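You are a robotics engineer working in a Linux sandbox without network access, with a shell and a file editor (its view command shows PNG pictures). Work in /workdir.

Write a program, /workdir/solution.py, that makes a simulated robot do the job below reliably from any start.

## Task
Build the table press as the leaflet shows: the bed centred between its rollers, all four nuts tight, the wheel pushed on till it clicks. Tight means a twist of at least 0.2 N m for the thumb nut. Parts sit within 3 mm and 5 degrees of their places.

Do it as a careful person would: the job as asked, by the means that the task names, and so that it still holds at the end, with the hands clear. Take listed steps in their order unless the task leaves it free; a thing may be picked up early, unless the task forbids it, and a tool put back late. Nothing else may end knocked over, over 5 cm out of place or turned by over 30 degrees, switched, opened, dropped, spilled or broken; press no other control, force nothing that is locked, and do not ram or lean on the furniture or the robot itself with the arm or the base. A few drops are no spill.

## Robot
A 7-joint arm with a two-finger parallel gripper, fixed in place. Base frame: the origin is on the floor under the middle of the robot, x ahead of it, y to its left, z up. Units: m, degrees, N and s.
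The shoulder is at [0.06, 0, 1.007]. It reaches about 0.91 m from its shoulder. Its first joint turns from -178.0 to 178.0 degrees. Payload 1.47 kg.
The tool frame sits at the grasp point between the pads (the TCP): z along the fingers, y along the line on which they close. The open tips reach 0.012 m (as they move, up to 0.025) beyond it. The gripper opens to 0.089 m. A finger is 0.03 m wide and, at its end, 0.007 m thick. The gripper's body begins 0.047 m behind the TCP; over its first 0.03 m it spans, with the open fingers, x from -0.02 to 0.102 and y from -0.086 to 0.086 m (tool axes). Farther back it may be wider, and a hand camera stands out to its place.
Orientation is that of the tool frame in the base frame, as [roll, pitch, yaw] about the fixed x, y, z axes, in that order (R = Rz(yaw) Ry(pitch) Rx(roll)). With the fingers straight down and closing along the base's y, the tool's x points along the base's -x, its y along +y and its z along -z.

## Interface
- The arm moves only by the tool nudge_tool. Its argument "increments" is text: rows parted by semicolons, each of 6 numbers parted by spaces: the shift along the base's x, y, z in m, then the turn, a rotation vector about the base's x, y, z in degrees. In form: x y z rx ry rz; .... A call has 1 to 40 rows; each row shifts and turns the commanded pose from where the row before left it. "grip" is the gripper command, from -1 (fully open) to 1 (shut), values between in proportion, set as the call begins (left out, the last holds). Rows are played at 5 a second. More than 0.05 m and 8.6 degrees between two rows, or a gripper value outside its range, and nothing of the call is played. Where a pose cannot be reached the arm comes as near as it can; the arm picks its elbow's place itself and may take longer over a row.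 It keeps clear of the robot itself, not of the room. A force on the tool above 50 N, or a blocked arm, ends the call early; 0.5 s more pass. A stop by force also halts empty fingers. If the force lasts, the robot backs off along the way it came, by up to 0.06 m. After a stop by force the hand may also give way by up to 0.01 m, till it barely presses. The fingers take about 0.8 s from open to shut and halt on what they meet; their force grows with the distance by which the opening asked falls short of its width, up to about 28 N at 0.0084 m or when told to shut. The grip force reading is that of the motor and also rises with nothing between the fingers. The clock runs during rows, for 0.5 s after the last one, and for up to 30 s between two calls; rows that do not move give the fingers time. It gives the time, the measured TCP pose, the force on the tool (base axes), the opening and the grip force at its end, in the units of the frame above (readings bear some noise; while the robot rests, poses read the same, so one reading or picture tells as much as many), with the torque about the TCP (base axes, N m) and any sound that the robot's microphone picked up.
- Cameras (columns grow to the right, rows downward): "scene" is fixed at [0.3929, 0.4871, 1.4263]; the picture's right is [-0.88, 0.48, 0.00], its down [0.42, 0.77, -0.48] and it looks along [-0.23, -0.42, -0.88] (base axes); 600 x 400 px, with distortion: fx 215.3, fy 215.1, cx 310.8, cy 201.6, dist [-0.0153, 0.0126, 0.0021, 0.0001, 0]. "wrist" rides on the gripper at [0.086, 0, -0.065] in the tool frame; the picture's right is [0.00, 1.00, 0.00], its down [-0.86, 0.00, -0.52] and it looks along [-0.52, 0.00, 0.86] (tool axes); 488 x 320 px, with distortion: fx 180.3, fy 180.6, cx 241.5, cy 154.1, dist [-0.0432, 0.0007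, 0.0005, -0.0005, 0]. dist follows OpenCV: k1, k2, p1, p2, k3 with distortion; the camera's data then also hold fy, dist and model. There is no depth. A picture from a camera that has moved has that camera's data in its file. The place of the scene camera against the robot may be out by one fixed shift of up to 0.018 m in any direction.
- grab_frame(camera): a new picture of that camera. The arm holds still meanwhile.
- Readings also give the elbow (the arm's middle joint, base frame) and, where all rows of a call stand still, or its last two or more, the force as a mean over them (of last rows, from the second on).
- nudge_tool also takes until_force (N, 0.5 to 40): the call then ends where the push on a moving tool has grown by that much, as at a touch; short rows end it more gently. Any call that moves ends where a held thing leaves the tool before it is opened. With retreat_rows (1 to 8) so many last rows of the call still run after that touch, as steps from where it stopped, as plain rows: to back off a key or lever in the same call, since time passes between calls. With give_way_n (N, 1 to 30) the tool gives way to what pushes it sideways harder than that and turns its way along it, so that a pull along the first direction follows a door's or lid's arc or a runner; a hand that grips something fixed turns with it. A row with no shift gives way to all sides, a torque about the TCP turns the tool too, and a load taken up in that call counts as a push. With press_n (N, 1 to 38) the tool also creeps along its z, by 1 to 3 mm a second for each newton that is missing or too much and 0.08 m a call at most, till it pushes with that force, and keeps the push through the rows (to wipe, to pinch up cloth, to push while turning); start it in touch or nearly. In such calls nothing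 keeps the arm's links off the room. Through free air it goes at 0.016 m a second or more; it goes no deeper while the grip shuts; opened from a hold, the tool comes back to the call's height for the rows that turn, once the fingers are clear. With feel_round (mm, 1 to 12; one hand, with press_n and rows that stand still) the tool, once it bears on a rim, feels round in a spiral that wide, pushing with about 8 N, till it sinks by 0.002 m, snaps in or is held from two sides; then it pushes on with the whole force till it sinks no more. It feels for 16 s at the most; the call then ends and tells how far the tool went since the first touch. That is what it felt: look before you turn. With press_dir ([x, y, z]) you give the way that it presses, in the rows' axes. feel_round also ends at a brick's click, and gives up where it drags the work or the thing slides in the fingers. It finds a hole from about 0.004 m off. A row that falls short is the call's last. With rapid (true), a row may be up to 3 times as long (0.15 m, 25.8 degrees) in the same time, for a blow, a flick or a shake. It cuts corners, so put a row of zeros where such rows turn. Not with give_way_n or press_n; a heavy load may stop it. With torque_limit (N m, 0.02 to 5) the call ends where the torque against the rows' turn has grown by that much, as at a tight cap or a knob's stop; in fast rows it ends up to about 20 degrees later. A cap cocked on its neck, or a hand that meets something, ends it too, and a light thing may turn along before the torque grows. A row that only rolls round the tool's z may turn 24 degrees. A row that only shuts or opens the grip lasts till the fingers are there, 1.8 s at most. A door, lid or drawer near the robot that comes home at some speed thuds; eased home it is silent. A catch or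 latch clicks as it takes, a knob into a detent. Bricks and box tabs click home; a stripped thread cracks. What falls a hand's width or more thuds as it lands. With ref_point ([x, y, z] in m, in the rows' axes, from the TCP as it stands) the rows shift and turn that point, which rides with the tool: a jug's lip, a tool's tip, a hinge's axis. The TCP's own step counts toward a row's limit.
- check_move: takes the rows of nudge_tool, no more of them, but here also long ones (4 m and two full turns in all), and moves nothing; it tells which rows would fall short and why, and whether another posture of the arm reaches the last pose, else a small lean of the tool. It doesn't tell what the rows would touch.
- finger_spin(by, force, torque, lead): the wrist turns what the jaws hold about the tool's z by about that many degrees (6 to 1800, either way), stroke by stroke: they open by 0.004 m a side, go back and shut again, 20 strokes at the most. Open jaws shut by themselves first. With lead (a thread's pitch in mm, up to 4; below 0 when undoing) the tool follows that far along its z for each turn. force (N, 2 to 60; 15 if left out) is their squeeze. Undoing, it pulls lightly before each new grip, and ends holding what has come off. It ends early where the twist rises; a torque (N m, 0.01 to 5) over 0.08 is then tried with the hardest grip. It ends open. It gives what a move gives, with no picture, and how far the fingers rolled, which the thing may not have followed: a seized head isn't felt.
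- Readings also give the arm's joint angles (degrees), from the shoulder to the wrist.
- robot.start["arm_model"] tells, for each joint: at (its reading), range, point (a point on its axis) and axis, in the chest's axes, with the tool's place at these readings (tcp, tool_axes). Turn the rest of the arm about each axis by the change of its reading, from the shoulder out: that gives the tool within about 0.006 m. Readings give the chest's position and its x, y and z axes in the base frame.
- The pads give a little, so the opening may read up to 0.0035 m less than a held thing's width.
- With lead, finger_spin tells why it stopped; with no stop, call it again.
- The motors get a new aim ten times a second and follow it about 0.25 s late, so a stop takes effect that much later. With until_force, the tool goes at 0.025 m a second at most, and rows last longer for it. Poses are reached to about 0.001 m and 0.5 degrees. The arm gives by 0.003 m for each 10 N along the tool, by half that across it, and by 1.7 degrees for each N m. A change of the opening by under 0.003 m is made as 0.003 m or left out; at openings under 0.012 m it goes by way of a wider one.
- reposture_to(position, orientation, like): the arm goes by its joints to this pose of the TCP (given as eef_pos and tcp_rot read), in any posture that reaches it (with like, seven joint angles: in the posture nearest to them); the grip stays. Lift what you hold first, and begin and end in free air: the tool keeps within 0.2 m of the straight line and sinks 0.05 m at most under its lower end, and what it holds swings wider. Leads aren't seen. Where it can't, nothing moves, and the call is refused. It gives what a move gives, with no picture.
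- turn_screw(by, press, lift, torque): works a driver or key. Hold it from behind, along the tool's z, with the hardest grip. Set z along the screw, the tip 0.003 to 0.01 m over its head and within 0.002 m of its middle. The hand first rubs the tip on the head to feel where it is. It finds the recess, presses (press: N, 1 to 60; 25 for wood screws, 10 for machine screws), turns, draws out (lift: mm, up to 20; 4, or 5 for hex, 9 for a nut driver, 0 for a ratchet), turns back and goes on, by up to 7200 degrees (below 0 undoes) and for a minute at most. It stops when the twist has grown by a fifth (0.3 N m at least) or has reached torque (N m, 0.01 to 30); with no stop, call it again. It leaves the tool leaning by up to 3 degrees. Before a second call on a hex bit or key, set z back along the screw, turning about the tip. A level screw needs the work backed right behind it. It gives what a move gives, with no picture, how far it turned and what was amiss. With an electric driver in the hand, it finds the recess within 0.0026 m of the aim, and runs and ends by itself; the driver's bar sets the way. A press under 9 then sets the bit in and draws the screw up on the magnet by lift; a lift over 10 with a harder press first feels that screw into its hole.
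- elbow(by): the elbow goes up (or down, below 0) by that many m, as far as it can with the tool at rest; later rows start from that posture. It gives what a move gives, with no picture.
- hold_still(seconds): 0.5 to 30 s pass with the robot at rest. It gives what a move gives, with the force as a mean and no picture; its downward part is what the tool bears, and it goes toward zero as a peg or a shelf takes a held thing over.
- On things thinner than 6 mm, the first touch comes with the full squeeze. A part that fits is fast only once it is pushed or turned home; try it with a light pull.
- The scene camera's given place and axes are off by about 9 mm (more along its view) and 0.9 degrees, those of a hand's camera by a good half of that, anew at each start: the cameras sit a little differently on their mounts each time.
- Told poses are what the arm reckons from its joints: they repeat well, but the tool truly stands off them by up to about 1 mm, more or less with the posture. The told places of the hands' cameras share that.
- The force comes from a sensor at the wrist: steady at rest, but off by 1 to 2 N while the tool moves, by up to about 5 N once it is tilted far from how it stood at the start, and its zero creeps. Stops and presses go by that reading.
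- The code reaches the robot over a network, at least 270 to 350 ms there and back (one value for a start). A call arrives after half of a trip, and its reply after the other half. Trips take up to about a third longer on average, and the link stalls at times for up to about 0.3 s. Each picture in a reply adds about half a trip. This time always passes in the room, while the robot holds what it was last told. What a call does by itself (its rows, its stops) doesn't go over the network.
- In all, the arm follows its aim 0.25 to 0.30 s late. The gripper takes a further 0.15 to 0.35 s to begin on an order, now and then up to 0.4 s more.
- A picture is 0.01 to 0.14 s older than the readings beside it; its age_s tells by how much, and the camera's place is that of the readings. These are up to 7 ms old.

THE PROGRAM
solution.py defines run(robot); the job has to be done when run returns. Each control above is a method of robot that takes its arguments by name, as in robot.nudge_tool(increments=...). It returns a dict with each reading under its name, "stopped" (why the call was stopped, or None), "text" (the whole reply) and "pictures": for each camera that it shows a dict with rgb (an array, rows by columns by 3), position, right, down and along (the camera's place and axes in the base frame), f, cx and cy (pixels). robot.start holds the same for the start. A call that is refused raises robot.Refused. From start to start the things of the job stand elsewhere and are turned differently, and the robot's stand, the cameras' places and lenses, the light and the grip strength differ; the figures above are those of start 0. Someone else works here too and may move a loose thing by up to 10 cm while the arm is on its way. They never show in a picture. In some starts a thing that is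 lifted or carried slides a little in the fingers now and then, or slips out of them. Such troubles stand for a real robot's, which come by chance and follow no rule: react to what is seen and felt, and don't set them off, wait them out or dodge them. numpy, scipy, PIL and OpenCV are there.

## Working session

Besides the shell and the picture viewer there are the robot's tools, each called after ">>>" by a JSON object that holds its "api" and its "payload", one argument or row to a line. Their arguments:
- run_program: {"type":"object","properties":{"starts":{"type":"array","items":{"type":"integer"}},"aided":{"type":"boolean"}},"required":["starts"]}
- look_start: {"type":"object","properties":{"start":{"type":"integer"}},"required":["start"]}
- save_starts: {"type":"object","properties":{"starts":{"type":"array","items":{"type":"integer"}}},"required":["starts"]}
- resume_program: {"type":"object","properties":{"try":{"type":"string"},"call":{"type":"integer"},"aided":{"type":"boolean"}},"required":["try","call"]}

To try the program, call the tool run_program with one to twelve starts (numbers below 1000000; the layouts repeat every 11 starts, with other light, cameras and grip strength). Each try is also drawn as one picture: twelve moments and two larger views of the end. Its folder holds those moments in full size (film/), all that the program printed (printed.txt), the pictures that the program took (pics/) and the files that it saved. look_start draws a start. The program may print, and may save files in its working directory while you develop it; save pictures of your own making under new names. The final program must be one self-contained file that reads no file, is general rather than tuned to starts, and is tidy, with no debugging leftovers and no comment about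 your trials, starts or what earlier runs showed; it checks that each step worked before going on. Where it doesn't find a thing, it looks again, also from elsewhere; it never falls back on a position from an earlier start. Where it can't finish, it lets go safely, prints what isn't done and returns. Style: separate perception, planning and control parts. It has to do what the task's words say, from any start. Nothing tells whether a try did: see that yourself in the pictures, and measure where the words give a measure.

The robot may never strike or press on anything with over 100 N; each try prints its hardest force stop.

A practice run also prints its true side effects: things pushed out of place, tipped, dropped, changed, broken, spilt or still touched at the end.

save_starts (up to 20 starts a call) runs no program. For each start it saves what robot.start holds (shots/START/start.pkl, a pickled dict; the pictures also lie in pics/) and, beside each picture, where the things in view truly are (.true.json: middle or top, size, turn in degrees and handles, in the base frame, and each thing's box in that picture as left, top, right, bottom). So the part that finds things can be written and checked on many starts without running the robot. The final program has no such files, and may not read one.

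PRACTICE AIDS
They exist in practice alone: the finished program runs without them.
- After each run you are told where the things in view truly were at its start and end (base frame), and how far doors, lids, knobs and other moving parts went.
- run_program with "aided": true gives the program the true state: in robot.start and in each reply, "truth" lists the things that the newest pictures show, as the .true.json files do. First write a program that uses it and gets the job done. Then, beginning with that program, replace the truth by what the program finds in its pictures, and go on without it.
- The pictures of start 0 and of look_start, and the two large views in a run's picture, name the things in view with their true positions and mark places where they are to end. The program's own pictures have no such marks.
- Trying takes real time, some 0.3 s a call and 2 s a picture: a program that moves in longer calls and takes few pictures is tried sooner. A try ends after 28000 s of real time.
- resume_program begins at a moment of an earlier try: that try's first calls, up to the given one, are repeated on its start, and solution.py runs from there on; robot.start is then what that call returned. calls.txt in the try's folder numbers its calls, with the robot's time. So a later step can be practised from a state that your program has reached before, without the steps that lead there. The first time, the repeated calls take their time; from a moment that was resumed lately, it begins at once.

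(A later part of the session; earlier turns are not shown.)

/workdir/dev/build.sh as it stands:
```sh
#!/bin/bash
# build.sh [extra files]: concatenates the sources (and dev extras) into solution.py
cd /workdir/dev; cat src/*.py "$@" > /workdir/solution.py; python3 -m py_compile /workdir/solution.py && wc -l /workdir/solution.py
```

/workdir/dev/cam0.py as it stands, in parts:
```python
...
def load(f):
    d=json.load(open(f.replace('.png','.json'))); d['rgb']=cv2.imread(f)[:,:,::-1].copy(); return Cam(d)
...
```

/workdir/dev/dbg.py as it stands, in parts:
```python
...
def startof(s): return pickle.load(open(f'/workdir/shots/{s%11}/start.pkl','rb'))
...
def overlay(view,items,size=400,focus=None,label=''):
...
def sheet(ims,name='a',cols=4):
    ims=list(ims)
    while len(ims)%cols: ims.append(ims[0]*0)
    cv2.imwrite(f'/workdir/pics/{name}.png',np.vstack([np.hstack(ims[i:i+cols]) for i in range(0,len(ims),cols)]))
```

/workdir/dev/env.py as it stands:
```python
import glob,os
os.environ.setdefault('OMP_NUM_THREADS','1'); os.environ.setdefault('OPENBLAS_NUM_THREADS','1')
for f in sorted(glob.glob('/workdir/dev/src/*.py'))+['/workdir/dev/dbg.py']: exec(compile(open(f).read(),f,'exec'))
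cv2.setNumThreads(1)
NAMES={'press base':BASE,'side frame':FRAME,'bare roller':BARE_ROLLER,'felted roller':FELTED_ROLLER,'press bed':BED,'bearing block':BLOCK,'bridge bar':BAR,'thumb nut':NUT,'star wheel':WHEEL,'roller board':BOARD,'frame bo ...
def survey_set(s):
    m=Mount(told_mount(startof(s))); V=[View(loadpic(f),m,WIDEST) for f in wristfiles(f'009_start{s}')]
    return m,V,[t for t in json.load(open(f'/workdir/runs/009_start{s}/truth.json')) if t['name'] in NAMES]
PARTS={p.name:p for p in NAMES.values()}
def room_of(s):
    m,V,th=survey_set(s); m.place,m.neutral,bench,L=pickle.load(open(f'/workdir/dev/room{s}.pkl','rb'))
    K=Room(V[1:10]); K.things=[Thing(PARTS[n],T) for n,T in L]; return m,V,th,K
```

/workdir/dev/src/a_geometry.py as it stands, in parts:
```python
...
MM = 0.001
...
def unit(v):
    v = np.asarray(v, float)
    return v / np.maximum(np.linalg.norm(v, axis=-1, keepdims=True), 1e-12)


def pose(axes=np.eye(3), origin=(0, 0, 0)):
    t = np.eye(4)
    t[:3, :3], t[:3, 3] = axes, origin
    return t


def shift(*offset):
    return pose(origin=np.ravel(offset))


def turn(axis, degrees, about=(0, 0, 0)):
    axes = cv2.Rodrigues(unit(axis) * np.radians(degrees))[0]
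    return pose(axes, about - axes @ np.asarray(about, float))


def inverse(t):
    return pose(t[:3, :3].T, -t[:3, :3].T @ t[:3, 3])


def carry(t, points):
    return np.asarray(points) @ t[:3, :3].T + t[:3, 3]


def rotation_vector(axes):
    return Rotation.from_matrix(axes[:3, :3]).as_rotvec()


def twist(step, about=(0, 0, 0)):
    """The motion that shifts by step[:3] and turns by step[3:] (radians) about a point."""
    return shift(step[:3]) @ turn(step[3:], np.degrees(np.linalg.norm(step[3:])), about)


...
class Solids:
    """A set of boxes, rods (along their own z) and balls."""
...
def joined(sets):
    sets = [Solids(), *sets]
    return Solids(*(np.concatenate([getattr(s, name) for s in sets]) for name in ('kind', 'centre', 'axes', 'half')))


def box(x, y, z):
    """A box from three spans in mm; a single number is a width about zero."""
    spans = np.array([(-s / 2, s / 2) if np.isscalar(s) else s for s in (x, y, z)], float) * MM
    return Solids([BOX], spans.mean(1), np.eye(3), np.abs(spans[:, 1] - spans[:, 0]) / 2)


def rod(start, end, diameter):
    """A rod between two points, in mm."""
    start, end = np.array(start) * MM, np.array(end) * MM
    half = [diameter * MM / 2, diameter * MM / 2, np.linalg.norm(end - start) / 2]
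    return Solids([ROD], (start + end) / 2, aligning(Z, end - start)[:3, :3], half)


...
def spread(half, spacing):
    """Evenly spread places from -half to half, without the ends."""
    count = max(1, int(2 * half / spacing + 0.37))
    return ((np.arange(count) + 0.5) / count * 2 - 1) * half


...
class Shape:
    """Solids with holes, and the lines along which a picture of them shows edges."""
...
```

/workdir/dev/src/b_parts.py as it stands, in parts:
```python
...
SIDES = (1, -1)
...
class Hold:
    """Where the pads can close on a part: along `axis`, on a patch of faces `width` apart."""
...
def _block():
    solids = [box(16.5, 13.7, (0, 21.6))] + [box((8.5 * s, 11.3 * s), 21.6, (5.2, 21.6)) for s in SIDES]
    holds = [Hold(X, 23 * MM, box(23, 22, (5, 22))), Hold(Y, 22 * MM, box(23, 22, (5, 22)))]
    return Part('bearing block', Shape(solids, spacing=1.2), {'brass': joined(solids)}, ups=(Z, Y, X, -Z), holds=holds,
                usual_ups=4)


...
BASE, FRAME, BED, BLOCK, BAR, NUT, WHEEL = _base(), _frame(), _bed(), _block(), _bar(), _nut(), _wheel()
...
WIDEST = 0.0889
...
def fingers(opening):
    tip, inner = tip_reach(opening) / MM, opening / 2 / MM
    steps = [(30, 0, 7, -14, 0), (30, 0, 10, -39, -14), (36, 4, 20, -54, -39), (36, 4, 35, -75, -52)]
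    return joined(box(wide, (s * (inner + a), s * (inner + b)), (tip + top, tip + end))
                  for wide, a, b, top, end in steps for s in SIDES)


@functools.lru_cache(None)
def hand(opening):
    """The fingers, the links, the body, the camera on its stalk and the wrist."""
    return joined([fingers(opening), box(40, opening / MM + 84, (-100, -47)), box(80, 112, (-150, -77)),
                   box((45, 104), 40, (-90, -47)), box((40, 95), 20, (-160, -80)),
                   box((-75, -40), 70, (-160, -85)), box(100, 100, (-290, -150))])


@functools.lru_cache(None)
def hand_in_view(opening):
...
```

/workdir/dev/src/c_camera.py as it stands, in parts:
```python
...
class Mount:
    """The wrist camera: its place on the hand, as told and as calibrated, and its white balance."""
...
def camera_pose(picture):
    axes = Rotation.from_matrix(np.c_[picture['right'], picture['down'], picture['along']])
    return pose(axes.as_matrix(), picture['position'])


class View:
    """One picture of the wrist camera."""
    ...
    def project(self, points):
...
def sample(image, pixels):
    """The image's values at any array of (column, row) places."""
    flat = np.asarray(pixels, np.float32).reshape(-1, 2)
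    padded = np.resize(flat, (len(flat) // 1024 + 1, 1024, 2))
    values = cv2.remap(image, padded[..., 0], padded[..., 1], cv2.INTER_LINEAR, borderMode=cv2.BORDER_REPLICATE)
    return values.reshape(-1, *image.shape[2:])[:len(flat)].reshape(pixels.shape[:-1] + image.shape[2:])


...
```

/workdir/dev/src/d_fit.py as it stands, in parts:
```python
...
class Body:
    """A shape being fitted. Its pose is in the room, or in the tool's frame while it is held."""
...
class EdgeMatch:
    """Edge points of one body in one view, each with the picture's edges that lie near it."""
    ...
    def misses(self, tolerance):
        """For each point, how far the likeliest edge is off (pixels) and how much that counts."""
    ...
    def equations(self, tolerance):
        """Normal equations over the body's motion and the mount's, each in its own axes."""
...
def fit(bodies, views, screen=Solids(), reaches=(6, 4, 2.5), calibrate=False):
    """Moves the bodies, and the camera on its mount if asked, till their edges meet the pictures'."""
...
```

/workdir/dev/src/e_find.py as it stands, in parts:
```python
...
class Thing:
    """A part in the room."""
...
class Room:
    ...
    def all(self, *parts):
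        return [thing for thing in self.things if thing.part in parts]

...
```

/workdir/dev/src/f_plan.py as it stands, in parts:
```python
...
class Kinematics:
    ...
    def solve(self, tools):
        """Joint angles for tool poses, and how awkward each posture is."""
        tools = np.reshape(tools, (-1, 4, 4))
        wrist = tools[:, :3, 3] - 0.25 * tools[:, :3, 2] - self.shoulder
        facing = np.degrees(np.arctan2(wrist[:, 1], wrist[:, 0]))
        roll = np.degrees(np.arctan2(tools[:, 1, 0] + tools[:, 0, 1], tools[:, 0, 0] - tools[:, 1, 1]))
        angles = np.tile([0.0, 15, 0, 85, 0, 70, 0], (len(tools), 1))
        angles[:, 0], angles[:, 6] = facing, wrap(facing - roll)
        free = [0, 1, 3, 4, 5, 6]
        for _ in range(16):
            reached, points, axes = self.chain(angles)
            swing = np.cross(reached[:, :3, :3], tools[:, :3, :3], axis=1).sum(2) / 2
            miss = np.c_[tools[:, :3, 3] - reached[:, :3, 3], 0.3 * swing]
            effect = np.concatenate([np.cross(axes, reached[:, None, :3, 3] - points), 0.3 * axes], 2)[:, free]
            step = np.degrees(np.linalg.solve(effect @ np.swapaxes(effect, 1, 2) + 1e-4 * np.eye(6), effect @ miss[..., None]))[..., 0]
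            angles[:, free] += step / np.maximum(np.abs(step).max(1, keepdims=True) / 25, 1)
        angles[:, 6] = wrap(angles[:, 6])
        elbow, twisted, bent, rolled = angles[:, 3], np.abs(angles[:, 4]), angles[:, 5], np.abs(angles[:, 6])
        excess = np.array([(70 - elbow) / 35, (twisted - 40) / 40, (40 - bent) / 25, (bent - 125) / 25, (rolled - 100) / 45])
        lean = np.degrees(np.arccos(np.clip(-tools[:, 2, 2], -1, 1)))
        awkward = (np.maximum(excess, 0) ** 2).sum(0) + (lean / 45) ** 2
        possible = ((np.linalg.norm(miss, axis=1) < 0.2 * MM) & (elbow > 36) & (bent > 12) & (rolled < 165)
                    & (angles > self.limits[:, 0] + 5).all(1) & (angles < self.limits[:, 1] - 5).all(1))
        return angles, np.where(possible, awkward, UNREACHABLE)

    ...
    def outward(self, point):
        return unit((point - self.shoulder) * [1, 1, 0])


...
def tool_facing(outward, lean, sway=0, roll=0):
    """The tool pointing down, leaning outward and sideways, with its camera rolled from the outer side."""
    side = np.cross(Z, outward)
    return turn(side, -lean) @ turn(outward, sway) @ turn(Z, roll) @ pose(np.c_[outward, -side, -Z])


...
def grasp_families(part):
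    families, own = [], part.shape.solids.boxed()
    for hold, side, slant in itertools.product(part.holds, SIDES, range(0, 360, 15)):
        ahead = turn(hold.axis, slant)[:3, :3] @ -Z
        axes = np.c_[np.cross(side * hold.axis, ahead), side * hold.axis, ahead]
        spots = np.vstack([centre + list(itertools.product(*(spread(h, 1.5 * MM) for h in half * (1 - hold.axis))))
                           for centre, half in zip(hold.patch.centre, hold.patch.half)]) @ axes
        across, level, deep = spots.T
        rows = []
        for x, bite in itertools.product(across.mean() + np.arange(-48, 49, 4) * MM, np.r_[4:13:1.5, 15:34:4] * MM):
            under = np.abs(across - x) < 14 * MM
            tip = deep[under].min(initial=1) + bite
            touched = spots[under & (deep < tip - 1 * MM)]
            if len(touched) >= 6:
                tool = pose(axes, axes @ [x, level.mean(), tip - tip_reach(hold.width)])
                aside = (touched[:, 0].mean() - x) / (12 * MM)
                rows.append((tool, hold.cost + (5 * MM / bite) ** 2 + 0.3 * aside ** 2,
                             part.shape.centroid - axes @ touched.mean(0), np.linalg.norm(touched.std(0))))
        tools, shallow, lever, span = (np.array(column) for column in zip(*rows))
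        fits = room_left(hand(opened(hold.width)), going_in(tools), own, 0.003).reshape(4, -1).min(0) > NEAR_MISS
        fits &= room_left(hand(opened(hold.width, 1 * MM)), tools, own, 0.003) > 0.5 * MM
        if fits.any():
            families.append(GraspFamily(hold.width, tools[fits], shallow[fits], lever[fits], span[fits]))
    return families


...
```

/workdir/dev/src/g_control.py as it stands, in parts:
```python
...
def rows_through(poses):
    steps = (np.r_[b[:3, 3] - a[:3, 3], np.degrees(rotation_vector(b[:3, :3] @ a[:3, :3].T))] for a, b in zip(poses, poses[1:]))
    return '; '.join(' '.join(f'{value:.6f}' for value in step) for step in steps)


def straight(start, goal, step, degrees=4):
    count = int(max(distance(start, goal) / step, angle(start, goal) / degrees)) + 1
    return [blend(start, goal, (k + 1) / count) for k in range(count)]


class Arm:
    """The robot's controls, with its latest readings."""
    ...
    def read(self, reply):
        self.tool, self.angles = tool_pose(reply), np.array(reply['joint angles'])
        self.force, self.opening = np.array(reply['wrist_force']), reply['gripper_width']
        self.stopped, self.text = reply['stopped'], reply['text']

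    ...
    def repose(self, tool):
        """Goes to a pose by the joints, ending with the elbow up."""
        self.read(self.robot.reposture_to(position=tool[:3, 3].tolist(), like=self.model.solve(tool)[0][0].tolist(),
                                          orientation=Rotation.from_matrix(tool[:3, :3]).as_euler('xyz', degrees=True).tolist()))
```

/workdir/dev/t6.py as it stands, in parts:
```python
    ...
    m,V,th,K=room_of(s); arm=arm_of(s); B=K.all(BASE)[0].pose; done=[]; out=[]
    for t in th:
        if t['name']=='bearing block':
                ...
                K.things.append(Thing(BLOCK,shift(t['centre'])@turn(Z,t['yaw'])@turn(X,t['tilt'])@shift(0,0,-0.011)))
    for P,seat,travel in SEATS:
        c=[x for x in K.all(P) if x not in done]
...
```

```bash
cd /workdir; cat runs/011_start8/log.txt
```

```text
[  2.2  -7.   -2.  102.8  -0.2  84.4   0.2]
[ 0.55 -0.35  1.16]
go [-0.29 -0.4   0.55  0.16 -0.12  0.34] [-23.5  28.  -18.5  65.6   8.8  87.7  -5. ] [-35.62  26.98   0.    65.9   -0.01  87.08   0.02] None
  corr [-0.19  0.9   0.55 -0.3   0.09 -0.16]
  corr [ 0.21 -0.9  -0.75  0.16 -0.12 -0.16]
  mount [ 0.45  1.96 -0.06] 0.10471095757587547
go [-0.09  0.1   0.55  0.3  -0.09  0.14] [-32.4  27.2  -5.1  65.5   2.6  87.4 -91.5] [-35.67  26.98   0.    65.9    0.04  87.11 -90.03] None
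  corr [-0.19  0.5  -0.65 -0.24  0.17  0.14]
  corr [ 0.21  0.5   0.35  0.16 -0.12 -0.36]
  mount [-1.42  2.56 -0.41] 0.32812197463762866
go [ 0.41  0.2   0.85  0.36 -0.01  0.04] [-16.   30.2 -30.8  64.6  15.1  89.1  82. ] [-35.62  27.13   0.    65.67  -0.03  87.21  90.02] None
  corr [ 0.31  0.1   0.05 -0.19  0.26  0.04]
  corr [-0.29 -1.   -0.15  0.15 -0.48  0.04]
  mount [0.1  0.81 0.08] 0.07671567729552443
skip 50 0
skip 50 90
skip 50 -90
go [-0.02  0.23 -0.45  0.24 -0.09  0.29] [ -34.6   12.2   -1.3   96.3    1.1   41.6 -140.9] [ -35.68   12.22    0.     96.32    0.08   41.48 -140.08] None
  corr [-0.02  0.63  0.55  0.34 -0.07 -0.31]
  corr [ 0.08  0.23 -0.35 -0.2   0.11  0.27]
  mount [-0.98  0.57  0.21] 0.06986453929515932
grip 0.5 0.022 time: 51.2
eef_pos: [0.5899, -0.3798, 1.0709]
tcp_rot: [159.8, 22.7, 100.6]
wrist_force: [0.5, -0.3, -0.4]
mean force: [0.52, -0.43, -0.41]
moment: [0.01, 0.03, -0.02]
gripper_width: 0.022
gripper_force: 0.1
joint angles: [-34.4, 12.2, -1.4, 96.4, 0.4, 41.4, -140.5]
elbow: [0.1528, -0.065, 1.282]
jo
grip 0 0.0448 
grip -0.5 0.0669 
grip 0.8 0.0087 
grip 0.3 0.0308 
go [-0.6   0.3   0.1  -0.03  0.22 -0.09] [ 13.1  14.9  21.2 130.1  -8.7  36.5   6.4] [ 34.41  13.81   0.   130.38  -0.01  35.78   0.04] None
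  corr [ 0.6  -0.5   0.1  -0.19 -0.25 -0.19]
  corr [ 0.3  -0.2  -0.3   0.05  0.28  0.41]
  mount [-0.69  1.97 -0.55] 0.0880077226613408
f0 [ 0.2 -0.1  0.3]
touch 0.004 [439.8 260.4 763.8] [ 0.1 -0.2  1.4] stopped in row 12: the force on the tool changed by as much as was asked; the commanded pose now lies on the row's line, as far along as the tool got 0.024726367259776668 time: 72.9
eef_pos: [0.4398, 0.2604, 0.7638]
tcp_rot: [-179.9, 0.2, 34.2]
wrist_force: [0.1, -0.2, 1.4]
moment: [-0.02, 0.05, -0.03]
gripper_width: 0.0308
gripper_force: 0.1
joint angles: [14.6, 20.2, 19.1, 130.4, -12.4, 31.3, 9.1]
elbow: [0.1981, 0.054, 1.2648]
joints allow a turn about the tool's z of: [220.0, -220.0]
chest position: [0.0, -0.0001, 1.0071]
chest axes: [[1.0, 0.0, 0.0], [0.0, 1.0, 0.0], [0.0, 0.0, 1.0]]
stopped in row 12: the force on the tool changed by as much as was asked; the commanded pose now lies on the row's line, as far along as the tool got
  rest [439.9 260.4 763.8] [ 0.1 -0.3  0.5]
  3 down [439.9 260.5 763.8] [-2.5 -1.7  7.1]
  rest [439.9 260.5 763.8] [-2.4 -1.7  6.9]
  10 up [439.8 260.3 771.1] [ 0.2  0.1 -0.1]
touch 0.001 [440.1 260.3 763.8] [0.  0.  0.3] stopped in row 9: the force on the tool changed by as much as was asked; the commanded pose now lies on the row's line, as far along as the tool got 0.024726367259776668 time: 80.6
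eef_pos: [0.4401, 0.2603, 0.7638]
tcp_rot: [-179.9, 0.1, 34.2]
wrist_force: [0.0, 0.0, 0.3]
moment: [-0.07, 0.02, -0.01]
gripper_width: 0.0308
gripper_force: 0.2
joint angles: [14.7, 20.2, 19.1, 130.3, -12.3, 31.3, 9.1]
elbow: [0.1991, 0.0539, 1.265]
joints allow a turn about the tool's z of: [220.0, -220.0]
chest position: [0.0, -0.0001, 1.0071]
chest axes: [[1.0, 0.0, 0.0], [0.0, 1.0, 0.0], [0.0, 0.0, 1.0]]
stopped in row 9: the force on the tool changed by as much as was asked; the commanded pose now lies on the row's line, as far along as the tool got
  rest [440.1 260.3 763.8] [0.2 0.1 0.3]
  3 down [440.1 260.4 763.8] [-2.3 -1.6  6.9]
  rest [440.1 260.4 763.8] [-2.4 -1.3  6.7]
  10 up [439.3 260.1 770.6] [0.5 0.1 0.2]
```

```bash
cd /workdir/dev && cat ../runs/011_start8/pics/*wrist.json | head -c 900; echo; cat > ex2.py <<'E'

def run(robot):
    import pickle
    A=Arm(robot); K=A.model; R=[]; rng=np.random.default_rng(1)
    c=np.array([0.499,0.431,0.93]); out=K.outward(c); T=shift(c)@tool_facing(out,0,0,60)
    A.repose(shift(0,0,0.06)@T); aim=shift(0,0,0.06)@T
    def step(goal,tag,n=0.02,**k):
        nonlocal aim
        A.read(robot.nudge_tool(increments=rows_through([aim]+straight(aim,goal,n,7)),**k)); aim=goal
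        R.append((tag,aim,A.tool,A.angles,robot.grab_frame(camera='wrist')['pictures']['wrist'],A.text))
    step(T,'first')
    for i in range(2): step(T,'zero')
    for d in (0.3,0.3,0.3,0.3,-0.3,-0.3,-0.3,-0.3): step(shift(d*MM,0,0)@aim,'x%.1f'%d)
    for d in (1,1,-1,-1): step(shift(0,d*MM,0)@aim,'y%.1f'%d)
    for d in (-5,-5,-5,-5): step(shift(0,0,d*MM)@aim,'z%.1f'%d,0.002,until_force=5)
    for d in (20,-20,20): step(shift(0,0,d*MM)@aim,'z%.1f'%d)
    for r in (120,158,60,0,-60,-120,60): step(shift(c)@tool_facing(out,0,0,r),'roll%d'%r) if r not in (-120,) else step(shift(c)@tool_facing(out,0,0,-100),'roll-100')
    pickle.dump((A.mount.told,R),open('r.pkl','wb'))
E
./build.sh ex2.py; cat > t8.py <<'E'
exec(open('/workdir/dev/env.py').read())
P=pickle.load(open('/workdir/runs/011_start8/scene.pkl','rb')); ims=[]
for T,pic,q in P:
    m=Mount(pose()); v=View(pic,m,WIDEST); H=Shape([hand(WIDEST)],spacing=2)
    ims.append(overlay(v,[(H,T)],700))
sheet(ims,cols=2)
E
python3 t8.py
```

```text
{"position": [0.3196, 0.0672, 1.1924], "right": [-0.0024, 1.0, -0.0034], "down": [0.856, 0.0038, 0.517], "along": [0.517, -0.0017, -0.856], "f": 180.3, "cx": 241.5, "cy": 154.1, "fy": 180.6, "dist": [-0.0432, 0.0007, 0.0005, -0.0005, 0], "model": "radial", "age_s": 0.031}{"position": [0.6192, -0.4032, 1.1218], "right": [-0.584, -0.8118, -0.0031], "down": [-0.6965, 0.4991, 0.5155], "along": [-0.417, 0.3032, -0.8569], "f": 180.3, "cx": 241.5, "cy": 154.1, "fy": 180.6, "dist": [-0.0432, 0.0007, 0.0005, -0.0005, 0], "model": "radial", "age_s": 0.046}{"position": [0.6001, -0.2822, 1.1232], "right": [0.8098, -0.5867, 0.0053], "down": [-0.5049, -0.6921, 0.516], "along": [-0.299, -0.4204, -0.8566], "f": 180.3, "cx": 241.5, "cy": 154.1, "fy": 180.6, "dist": [-0.0432, 0.0007, 0.0005, -0.0005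, 0], "model": "radial", "age_s": 0.025}{"position": [0.4984, -0.4225, 1.1216], "right": [-0.814, 0.5809, -0
1323 /workdir/solution.py
```

>>> {"api": "run_program", "payload": {
  "starts": [8],
  "aided": true
}}

```text
start 8: the program ran to its end; ended at 64 s after 59 calls; force stops 0; side effects: none; picture: runs/012_start8/film.png
truly, at the start (base frame, m): press base middle [0.499, 0.431, 0.805], turned -134.0 degrees; side frame middle [0.037, 0.66, 0.785], turned -124.0 degrees; side frame middle [0.189, 0.656, 0.793], turned 98.0 degrees; bare roller middle [0.548, 0.118, 0.764], turned 44.0 degrees; felted roller middle [0.605, 0.16, 0.764], turned 44.0 degrees; press bed middle [0.28, 0.561, 0.772], turned -46.0 degrees; bearing block middle [0.637, 0.021, 0.759], turned -70.0 degrees; bridge bar middle [0.285, 0.403, 0.761], turned 124.0 degrees; bearing block middle [0.774, 0.407, 0.751], turned -5.0 degrees; bridge bar middle [0.403, 0.541, 0.761], turned -46.0 degrees; thumb nut middle [0.688, 0.29, 0.755], turned -46.0 degrees; thumb nut middle [0.635, 0.237, 0.755], turned -46.0 degrees; thumb nut middle [0.675, 0.179, 0.755], turned -46.0 degrees; thumb nut middle [0.724, 0.129, 0.755], turned -46.0 degrees; star wheel middle [0.759, 0.212, 0.765], turned -46.0 degrees
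truly, at the end (base frame, m): press base middle [0.499, 0.431, 0.805], turned -134.0 degrees; side frame middle [0.037, 0.66, 0.785], turned -124.0 degrees; side frame middle [0.189, 0.656, 0.793], turned 98.0 degrees; bare roller middle [0.548, 0.118, 0.764], turned 44.0 degrees; felted roller middle [0.605, 0.16, 0.764], turned 44.0 degrees; press bed middle [0.28, 0.561, 0.772], turned -46.0 degrees; bearing block middle [0.637, 0.021, 0.759], turned -70.0 degrees; bridge bar middle [0.285, 0.403, 0.761], turned 124.0 degrees; bearing block middle [0.774, 0.407, 0.751], turned -5.0 degrees; bridge bar middle [0.403, 0.541, 0.761], turned -46.0 degrees; thumb nut middle [0.688, 0.29, 0.755], turned -46.0 degrees; thumb nut middle [0.635, 0.237, 0.755], turned -46.0 degrees; thumb nut middle [0.675, 0.179, 0.755], turned -46.0 degrees; thumb nut middle [0.724, 0.129, 0.755], turned -46.0 degrees; star wheel middle [0.759, 0.212, 0.765], turned -46.0 degrees; press leaflet middle [0.621, 0.627, 0.873], turned -43.0 degrees
```

View /workdir/pics/a.png

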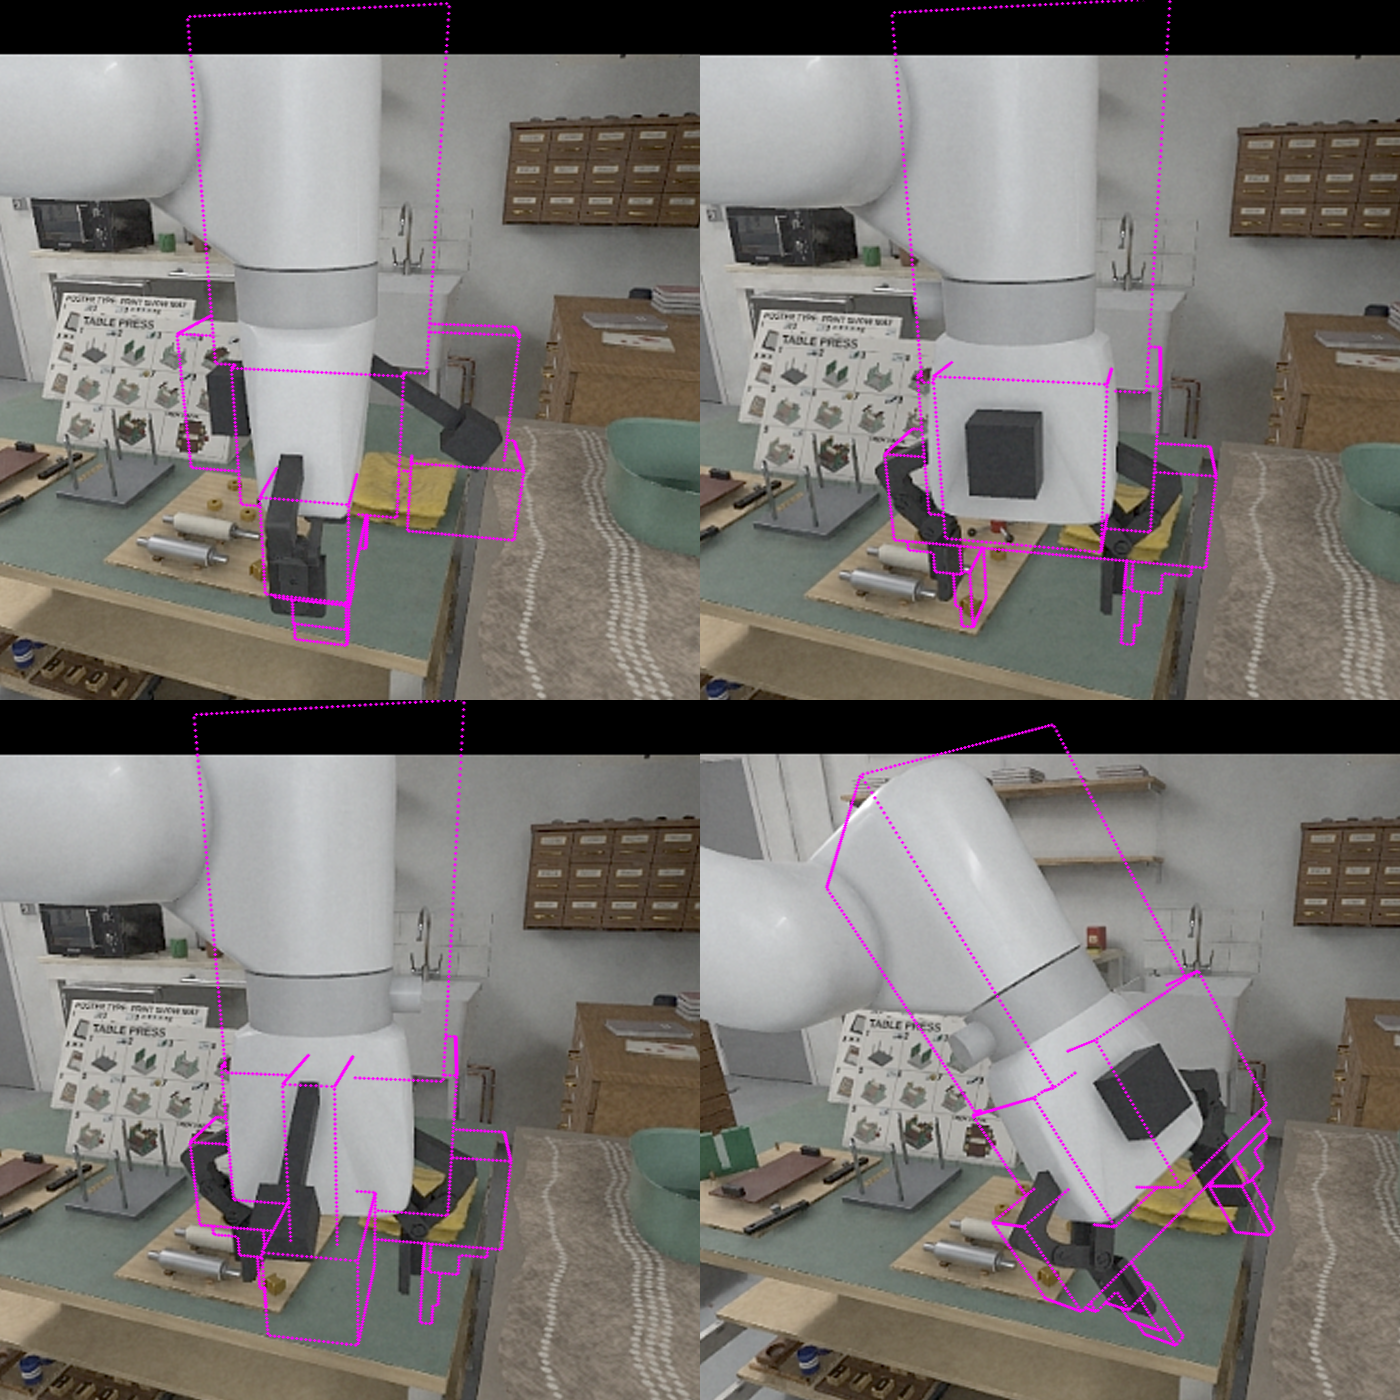

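```bash
cd /workdir/dev && cat > t8.py <<'E'
exec(open('/workdir/dev/env.py').read())
P=pickle.load(open('/workdir/runs/011_start8/scene.pkl','rb')); ims=[]
m=Mount(pose()); V=[View(pic,m,WIDEST) for T,pic,q in P]
H=Shape([fingers(WIDEST)[:4],rod((0,0,-178),(0,0,-150),76)],spacing=2)
best=None
for dz in (-0.012,0,0.012):
  m.place=shift(0.012,0.018,dz)
  for reach in (6,4,3,2.5,2.5):
    Ms=[]
    for v,(T,_,_) in zip(V,P): v.opening=0.05; Ms.append(EdgeMatch(Body(H,T),v,Solids(),reach))
    for it in range(3):
        a=sum(x.equations(reach*0.5)[0][6:,6:] for x in Ms)+np.diag([1e3]*3+[1e4]*3); b=sum(x.equations(reach*0.5)[1][6:] for x in Ms)
        m.place=m.place@twist(np.linalg.solve(a,b))
  sc=sum(x.misses(1.0)[2].sum() for x in Ms); print(m.place[:3,3],np.degrees(rotation_vector(m.place)),sc)
  if best is None or sc>best[0]: best=(sc,m.place.copy())
m.place=best[1]
for k,ax in ((0,0),(1,1),(2,1)):
    g=np.stack(np.meshgrid(np.arange(-120,120,0.5),np.arange(-300,40,0.5)),-1)*MM
    Q=np.zeros(g.shape[:2]+(3,)); Q[...,ax]=g[...,0]; Q[...,2]=g[...,1]
    if k==1: Q[...,0]=-0.03
    if k==2: Q[...,0]=0.086
    im=sample(V[k].rgb,V[k].project(carry(P[k][0],Q))).astype(np.uint8)[:,:,::-1].copy(); o=im.copy()
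    for x in range(-100,120,20): cv2.line(o,(240+2*x,0),(240+2*x,680),(255,0,255),1); cv2.putText(im,str(x),(230+2*x,675),0,0.35,(0,255,255))
    for z in range(-280,40,20): cv2.line(o,(0,600+2*z),(480,600+2*z),(255,0,255),1); cv2.putText(im,str(z),(0,600+2*z),0,0.35,(0,255,255))
    ims.append(cv2.addWeighted(im,0.7,o,0.3,0))
sheet(ims,cols=3)
told,R=pickle.load(open('/workdir/runs/012_start8/r.pkl','rb'))
m0,V0,th,K=room_of(8); m=Mount(camera_pose(startof(8)['pictures']['wrist'])); m=Mount(told)
V=[View(r[4],m,WIDEST) for r in R]; m.place=m0.place.copy()
B=Body(BASE.shape,K.all(BASE)[0].pose,(10,10,10,0.3,0.3,5)); fit([B],V[-10:],reaches=(6,4,2.5,2.5),calibrate=True); print('mount',(inverse(told)@m.place)[:3,3]*1e3)
np.set_printoptions(precision=2,formatter={'float':lambda x:'%5.2f'%x})
for r,v in zip(R,V):
    tag,aim,T,q,pic,text=r
    v.tool=aim; b=Body(BASE.shape,B.pose.copy(),(10,10,10,0.01,0.01,0.01)); fit([b],[v],reaches=(3,2.5)); true=-(b.pose[:3,3]-B.pose[:3,3])
    cam=camera_pose(pic)@inverse(told)
    print('%-8s'%tag,'read-aim',(T[:3,3]-aim[:3,3])*1e3,np.degrees(rotation_vector(T@inverse(aim))),'cam-aim',(camera_pose(pic)[:3,3]-(aim@told)[:3,3])*1e3,np.degrees(rotation_vector(cam@inverse(aim))),'seen',true*1e3,q[[2,6]], text.split('z of: ')[1].split('\n')[0] if 'roll' in tag else '')
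E
python3 t8.py
```

```text
[ 0.0152  0.0184 -0.0053] [ 0.3877 -0.2281  0.8301] 491.04699585406513
[0.008  0.0085 0.0041] [-1.3001  1.0859  0.7663] 612.9244131618906
[0.008  0.0085 0.0041] [-1.2978  1.0866  0.7661] 612.3364167428288
mount [ 3.4702 -1.9657 -1.8657]
first    read-aim [-0.30  0.30  0.20] [-0.07 -0.12 -0.08] cam-aim [ 0.54 -0.56 -0.50] [-0.13 -0.14 -0.04] seen [ 0.93 -0.82  0.01] [ 1.60 -59.30] 
zero     read-aim [-0.40  0.20  0.10] [-0.07 -0.12 -0.08] cam-aim [ 0.54 -0.56 -0.20] [-0.12 -0.15 -0.04] seen [ 1.02 -0.75  0.24] [ 1.60 -59.30] 
zero     read-aim [-0.40  0.20  0.00] [-0.07 -0.12 -0.08] cam-aim [ 0.54 -0.56 -0.20] [-0.12 -0.15 -0.04] seen [ 0.98 -0.75  0.21] [ 1.60 -59.30] 
x0.3     read-aim [ 0.10 -0.30  0.20] [-0.07 -0.12 -0.08] cam-aim [ 1.14 -0.96 -0.20] [-0.11 -0.13 -0.04] seen [ 1.59 -1.24 -0.04] [ 1.60 -59.40] 
x0.3     read-aim [-0.30 -0.20  0.20] [-0.07 -0.12 -0.08] cam-aim [ 0.84 -0.96 -0.10] [-0.11 -0.13 -0.03] seen [ 1.28 -1.18  0.13] [ 1.60 -59.40] 
x0.3     read-aim [-0.60 -0.20  0.20] [-0.07 -0.12 -0.08] cam-aim [ 0.54 -0.96 -0.10] [-0.11 -0.13 -0.04] seen [ 0.99 -1.20  0.15] [ 1.60 -59.40] 
x0.3     read-aim [-0.90 -0.20  0.10] [-0.07 -0.12 -0.08] cam-aim [ 0.24 -0.96 -0.10] [-0.11 -0.13 -0.04] seen [ 0.69 -1.21  0.07] [ 1.60 -59.40] 
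x-0.3    read-aim [-0.60 -0.20  0.20] [-0.07 -0.12 -0.08] cam-aim [ 0.54 -0.96 -0.10] [-0.11 -0.13 -0.03] seen [ 0.98 -1.19  0.11] [ 1.60 -59.40] 
x-0.3    read-aim [-0.30 -0.20  0.10] [-0.07 -0.12 -0.08] cam-aim [ 0.84 -0.96 -0.10] [-0.11 -0.13 -0.03] seen [ 1.28 -1.19  0.07] [ 1.60 -59.40] 
x-0.3    read-aim [ 0.00 -0.20  0.20] [-0.07 -0.12 -0.08] cam-aim [ 1.14 -0.96 -0.10] [-0.11 -0.13 -0.03] seen [ 1.57 -1.19  0.14] [ 1.60 -59.40] 
x-0.3    read-aim [ 0.30 -0.20  0.20] [-0.07 -0.12 -0.08] cam-aim [ 1.44 -0.96 -0.10] [-0.11 -0.13 -0.04] seen [ 1.89 -1.19  0.10] [ 1.60 -59.40] 
y1.0     read-aim [-0.10  0.30  0.20] [-0.07 -0.12  0.02] cam-aim [ 0.84 -0.46  0.00] [-0.13 -0.15 -0.03] seen [ 1.37 -0.85  0.17] [ 1.70 -59.20] 
y1.0     read-aim [ 0.40  0.10  0.00] [-0.07 -0.12 -0.08] cam-aim [ 1.44 -0.56 -0.10] [-0.10 -0.16 -0.03] seen [ 1.83 -0.94  0.00] [ 1.70 -59.20] 
y-1.0    read-aim [-0.10  0.10  0.30] [-0.07 -0.12 -0.08] cam-aim [ 0.94 -0.66 -0.10] [-0.11 -0.14 -0.04] seen [ 1.36 -0.95  0.25] [ 1.70 -59.30] 
y-1.0    read-aim [-0.30  0.20  0.30] [-0.07 -0.12  0.02] cam-aim [ 1.34 -0.76 -0.20] [-0.10 -0.14 -0.05] seen [ 1.67 -1.28  0.00] [ 1.70 -59.30] 
z-5.0    read-aim [ 0.10 -0.40  0.00] [-0.07 -0.12 -0.08] cam-aim [ 1.04 -0.86  0.10] [-0.12 -0.14 -0.05] seen [ 1.40 -1.20  0.25] [ 1.70 -59.30] 
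z-5.0    read-aim [ 0.10  0.00 -0.10] [-0.07 -0.12 -0.08] cam-aim [ 1.04 -0.86  0.00] [-0.12 -0.13 -0.03] seen [ 1.46 -1.04 -0.10] [ 1.70 -59.30] 
z-5.0    read-aim [-0.10  0.00 -0.70] [-0.07 -0.12 -0.08] cam-aim [ 1.04 -0.66 -0.60] [-0.12 -0.14 -0.04] seen [ 1.47 -0.98 -0.63] [ 1.80 -59.30] 
z-5.0    read-aim [ 0.10  0.20  0.00] [-0.07 -0.12 -0.08] cam-aim [ 0.94 -0.56 -0.30] [-0.12 -0.15 -0.06] seen [ 1.46 -0.88 -0.16] [ 1.80 -59.20] 
z20.0    read-aim [ 0.10 -0.10 -0.30] [-0.07 -0.12 -0.08] cam-aim [ 0.84 -0.56 -0.70] [-0.08 -0.15 -0.04] seen [ 1.54 -0.74 -0.25] [ 2.00 -59.20] 
z-20.0   read-aim [-0.10 -0.10 -0.80] [-0.07 -0.12 -0.08] cam-aim [ 1.14 -0.26 -0.70] [-0.12 -0.13 -0.03] seen [ 1.36 -1.00 -0.45] [ 2.10 -59.10] 
z20.0    read-aim [-0.10 -0.20 -0.50] [-0.07 -0.12 -0.08] cam-aim [ 0.94 -0.66 -0.70] [-0.10 -0.16 -0.03] seen [ 1.56 -0.83 -0.29] [ 2.30 -59.10] 
roll120  read-aim [ 0.20 -0.40 -0.60] [ 0.17 -0.15  0.22] cam-aim [ 0.17 -0.39 -1.00] [ 0.15 -0.11  0.15] seen [ 0.39  0.31 -0.73] [13.20 -116.10] [310.0, -70.0]
roll158  read-aim [ 0.00  0.60 -0.80] [-0.04  0.09  0.02] cam-aim [-0.51  0.62 -0.70] [-0.05  0.05 -0.10] seen [-0.73  0.00 -0.73] [17.70 -152.30] [350.0, -30.0]
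roll60   read-aim [ 0.40  0.20 -0.60] [-0.15  0.17  0.02] cam-aim [ 1.34 -0.56 -0.30] [-0.08  0.13  0.09] seen [ 1.19 -0.74 -0.20] [ 3.40 -58.90] [250.0, -130.0]
roll0    read-aim [ 0.10  0.50 -0.30] [ 0.07  0.21 -0.08] cam-aim [ 1.17 -1.58 -0.70] [ 0.02  0.17  0.04] seen [ 0.57 -1.52 -0.31] [-7.60 -2.50] [190.0, -190.0]
roll-60  read-aim [-0.30  0.40  0.00] [-0.00  0.00 -0.08] cam-aim [-0.67 -2.01 -0.30] [ 0.02  0.01  0.03] seen [-0.72 -1.88 -0.35] [-16.20 54.80] [130.0, -250.0]
roll-100 read-aim [ 0.10  0.50 -0.80] [ 0.00 -0.00 -0.08] cam-aim [-0.98 -1.54  0.20] [-0.01 -0.03 -0.13] seen [-0.78 -1.21  0.32] [-24.60 92.00] [90.0, -290.0]
roll60   read-aim [-0.30 -0.50 -0.20] [ 0.07  0.12  0.12] cam-aim [ 0.54 -1.26  0.00] [ 0.07  0.09  0.04] seen [ 0.40 -0.83 -0.11] [ 2.10 -59.60] [250.0, -130.0]
```

View /workdir/pics/a.png

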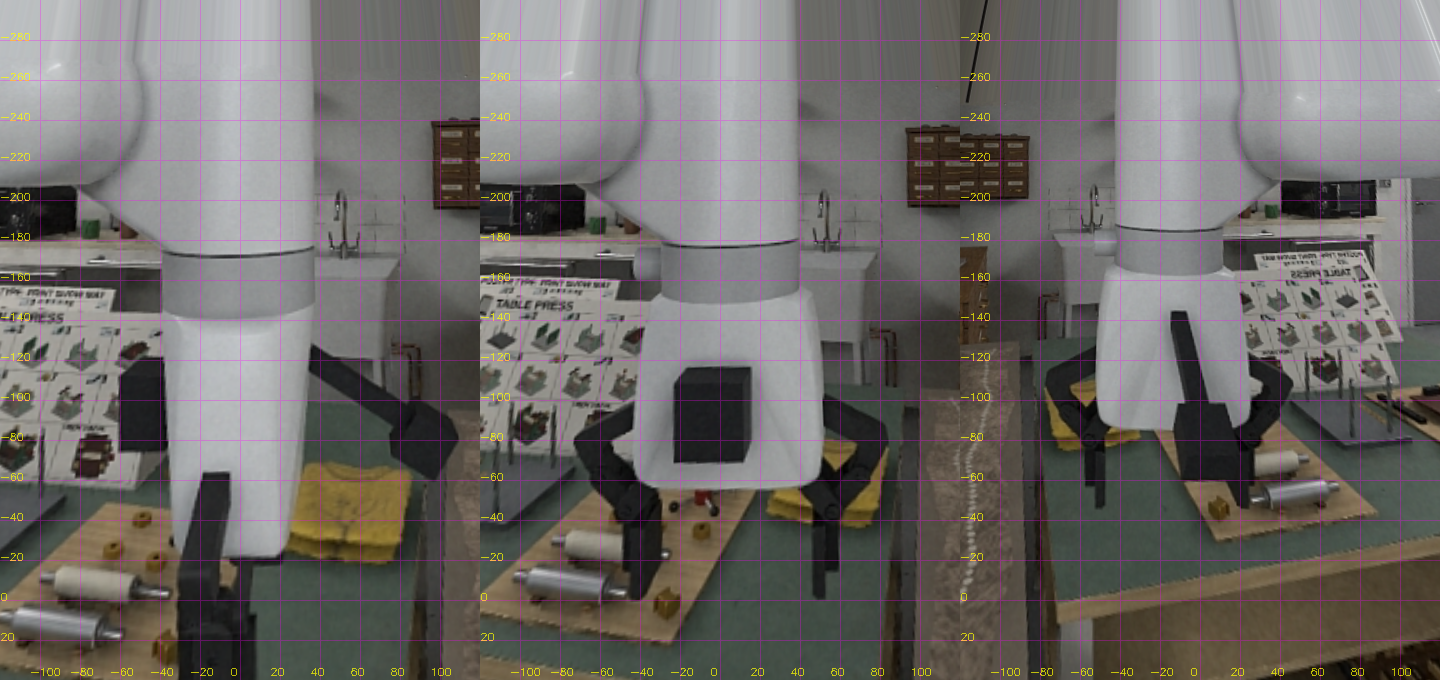

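```bash
cd /workdir/dev && cat /tmp/l1.txt
python3 - <<'E'
s=open('src/b_parts.py').read()
a=s.index('    """The fingers, the links, the body'); b=s.index("@functools.lru_cache(None)\ndef hand_in_view")
s=s[:a]+'''    """The fingers, the links, the body, the camera on its stalk and the wrist."""
    return joined([fingers(opening), box(36, opening / MM + 84, (-105, -50)), box(42, 104, (-77, -47)),
                   box(66, 104, (-110, -77)), box(78, 108, (-180, -110)), box((-60, -30), 40, (-122, -76)),
                   box((70, 110), 30, (-100, -53)), box((35, 85), 10, (-130, -85)), box(84, 84, (-290, -180))])


'''+s[b:]
s=s.replace("""    holds = [Hold(X, 23 * MM, box(23, 22, (5, 22))), Hold(Y, 22 * MM, box(23, 22, (5, 22)))]
""","""    holds = [Hold(X, 23 * MM, box(23, 22, (5, 22))), Hold(Y, 22 * MM, box(23, 22, (5, 22)))]
    holds += [Hold(unit([1, s, 0]), 31.5 * MM, box(3, 3, (5, 22)), 2) for s in SIDES]
""")
open('src/b_parts.py','w').write(s)
s=open('src/f_plan.py').read()
s=s.replace("""        spots = np.vstack([centre + list(itertools.product(*(spread(h, 1.5 * MM) for h in half * (1 - hold.axis))))
""","""        spots = np.vstack([centre + list(itertools.product(*(spread(h, 1.5 * MM) for h in half * (hold.axis < 1))))
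""").replace("(rolled < 165)","(rolled < 170)").replace("(angles > self.limits[:, 0] + 5).all(1) & (angles < self.limits[:, 1] - 5)","(angles > self.limits[:, 0] + 4).all(1) & (angles < self.limits[:, 1] - 4)")
open('src/f_plan.py','w').write(s)
s=open('t6.py').read()
a=s.index("    for t in th:"); b=s.index("    for P,seat")
s=s[:a]+'''    K.things=[x for x in K.things if x.part not in (BLOCK,NUT)]
    for t in th:
        if t['name']=='bearing block': K.things.append(Thing(BLOCK,shift(t['centre'])@turn(Z,t['yaw'])@turn(X,t['tilt'])@shift(0,0,-0.011)))
        if t['name']=='thumb nut': K.things.append(Thing(NUT,shift(t['centre'])@shift(0,0,-0.007)))
'''+s[b:]
open('t6.py','w').write(s)
E
(python3 t6.py 0 1 2 3 4 5 > /tmp/l1.txt 2>&1 &  python3 t6.py 6 7 8 9 10 > /tmp/l2.txt 2>&1; wait; cat /tmp/l1.txt /tmp/l2.txt)
```

```text
0 [0.54 0.51 0.8  1.26] 30s 
1 [0.54 0.44 0.83 1.22] 30s 
2 [0.59 0.48 0.72 1.25] 29s **thumb nut 0.43/5 | **thumb nut 0.43/2
3 [0.58 0.4  0.71 1.25] 29s bare roller 0.37/1
4 [0.55 0.45 0.73 1.24] 30s **thumb nut 0.49/3
5 [0.54 0.51 0.81 1.23] 29s 
6 [0.51 0.49 0.83 1.23] 31s 
7 [0.51 0.48 0.84 1.24] 36s 
8 [0.58 0.49 0.73 1.23] 35s **thumb nut 0.42/2
9 [0.56 0.53 0.75 1.24] 33s **thumb nut 0.48/5
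10 [0.55 0.38 0.73 1.22] 29s 
0 rolle c1.3 w32 [2 0 8] lean 16/15 j7 35/45 1.9s
   wheel c3.8 w28 [-8  0 15] lean 45/52 j7 121/10 1.6s
1 rolle c1.4 w32 [ 2  0 -6] lean 16/15 j7 27/-5 0.9s
   wheel c6.0 w28 [ 0  8 15] lean 45/60 j7 121/77 0.4s
2 frame c4.9 w46 [ 1 31 81] lean 30/30 j7 -12/-120 0.1s
   rolle c1.4 w32 [-2  0 -6] lean 15/15 j7 38/75 1.1s
   bearing block NONE [direct None r=0.68 up=[0. 1. 0.]] staged 1000.0 at None
   bearing block NONE [direct None r=0.86 up=[0. 0. 1.]] staged 1000.0 at None
   bar c3.1 w15 [ 0  0 14] lean 6/0 j7 -96/86 0.2s
   wheel c3.4 w28 [11  0 18] lean 45/47 j7 107/-36 0.3s
3 rolle c1.3 w32 [ 2  0 -8] lean 15/15 j7 33/-7 0.9s
   block c0.6 w22 [ 0  0 11] lean 0/0 j7 70/4 3.9s[direct None r=0.59 up=[0. 0. 1.]] staged 1.2 at [0.02 0.55]
   bridge bar NONE [direct None r=0.42 up=[ 1. -0.  0.]] staged 1000.0 at None
   star wheel NONE [direct None r=0.72 up=[0. 0. 1.]] staged 1000.0 at None
4 rolle c1.4 w32 [ 2  0 -6] lean 15/15 j7 35/-14 0.9s
   bearing block NONE [direct None r=0.83 up=[0. 0. 1.]] staged 1000.0 at None
   bar c3.4 w15 [-4  0 14] lean 13/0 j7 -83/-20 0.8s
   wheel c5.2 w28 [ 0  8 15] lean 45/60 j7 114/84 0.4s
5 frame c5.0 w16 [  0 -15  87] lean 53/60 j7 -86/52 0.1s
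   rolle c1.3 w32 [-2  0 -8] lean 15/15 j7 44/5 0.9s
   block c1.0 w22 [-1  0  9] lean 15/15 j7 -19/105 3.2s[direct None r=0.76 up=[0. 0. 1.]] staged 1.6 at [ 0.64 -0.06]
   wheel c6.3 w28 [ 0 -8 15] lean 45/60 j7 118/-82 2.3s[direct 6.3 r=0.67 up=[0. 0. 1.]] staged 6.8 at [0.27 0.34]
6 rolle c1.4 w32 [ 2  0 -6] lean 16/15 j7 29/31 1.8s
   wheel c0.6 w28 [ 0  0 13] lean 0/0 j7 -52/-99 3.7s[direct 6.5 r=0.62 up=[0. 0. 1.]] staged 5.3 at [ 0.66 -0.09]
7 frame c5.2 w46 [ 1 31 81] lean 31/30 j7 -56/94 3.0s[direct None r=0.84 up=[0. 0. 1.]] staged 5.6 at [ 0.65 -0.08]
   rolle c1.5 w32 [2 0 6] lean 16/15 j7 29/5 1.0s
   bridge bar NONE [direct None r=0.33 up=[ 1.  -0.   0.1]] staged 1000.0 at None
   star wheel NONE [direct None r=0.61 up=[0. 0. 1.]] staged 1000.0 at None
8 rolle c1.4 w32 [2 0 8] lean 16/15 j7 51/-1 1.0s
   block c5.0 w32 [ 8  8 11] lean 30/30 j7 -19/133 2.9s[direct None r=0.82 up=[0. 0. 1.]] staged 6.0 at [0.41 0.24]
   wheel c5.6 w28 [-11   0  16] lean 60/41 j7 122/105 0.2s
9 rolle c1.3 w32 [2 0 8] lean 16/15 j7 38/12 1.0s
   block c5.3 w23 [ 0  3 20] lean 30/60 j7 124/-40 0.4s
   wheel c5.0 w28 [ 8  0 18] lean 60/41 j7 126/-102 0.3s
10 rolle c1.4 w32 [2 0 6] lean 16/15 j7 40/61 1.3s
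   block c2.1 w22 [-8  0 15] lean 30/30 j7 -38/-126 2.6s[direct None r=0.79 up=[0. 0. 1.]] staged 2.8 at [0.   0.51]
   wheel c3.4 w28 [ 0 -6 15] lean 30/60 j7 92/39 0.5s
```

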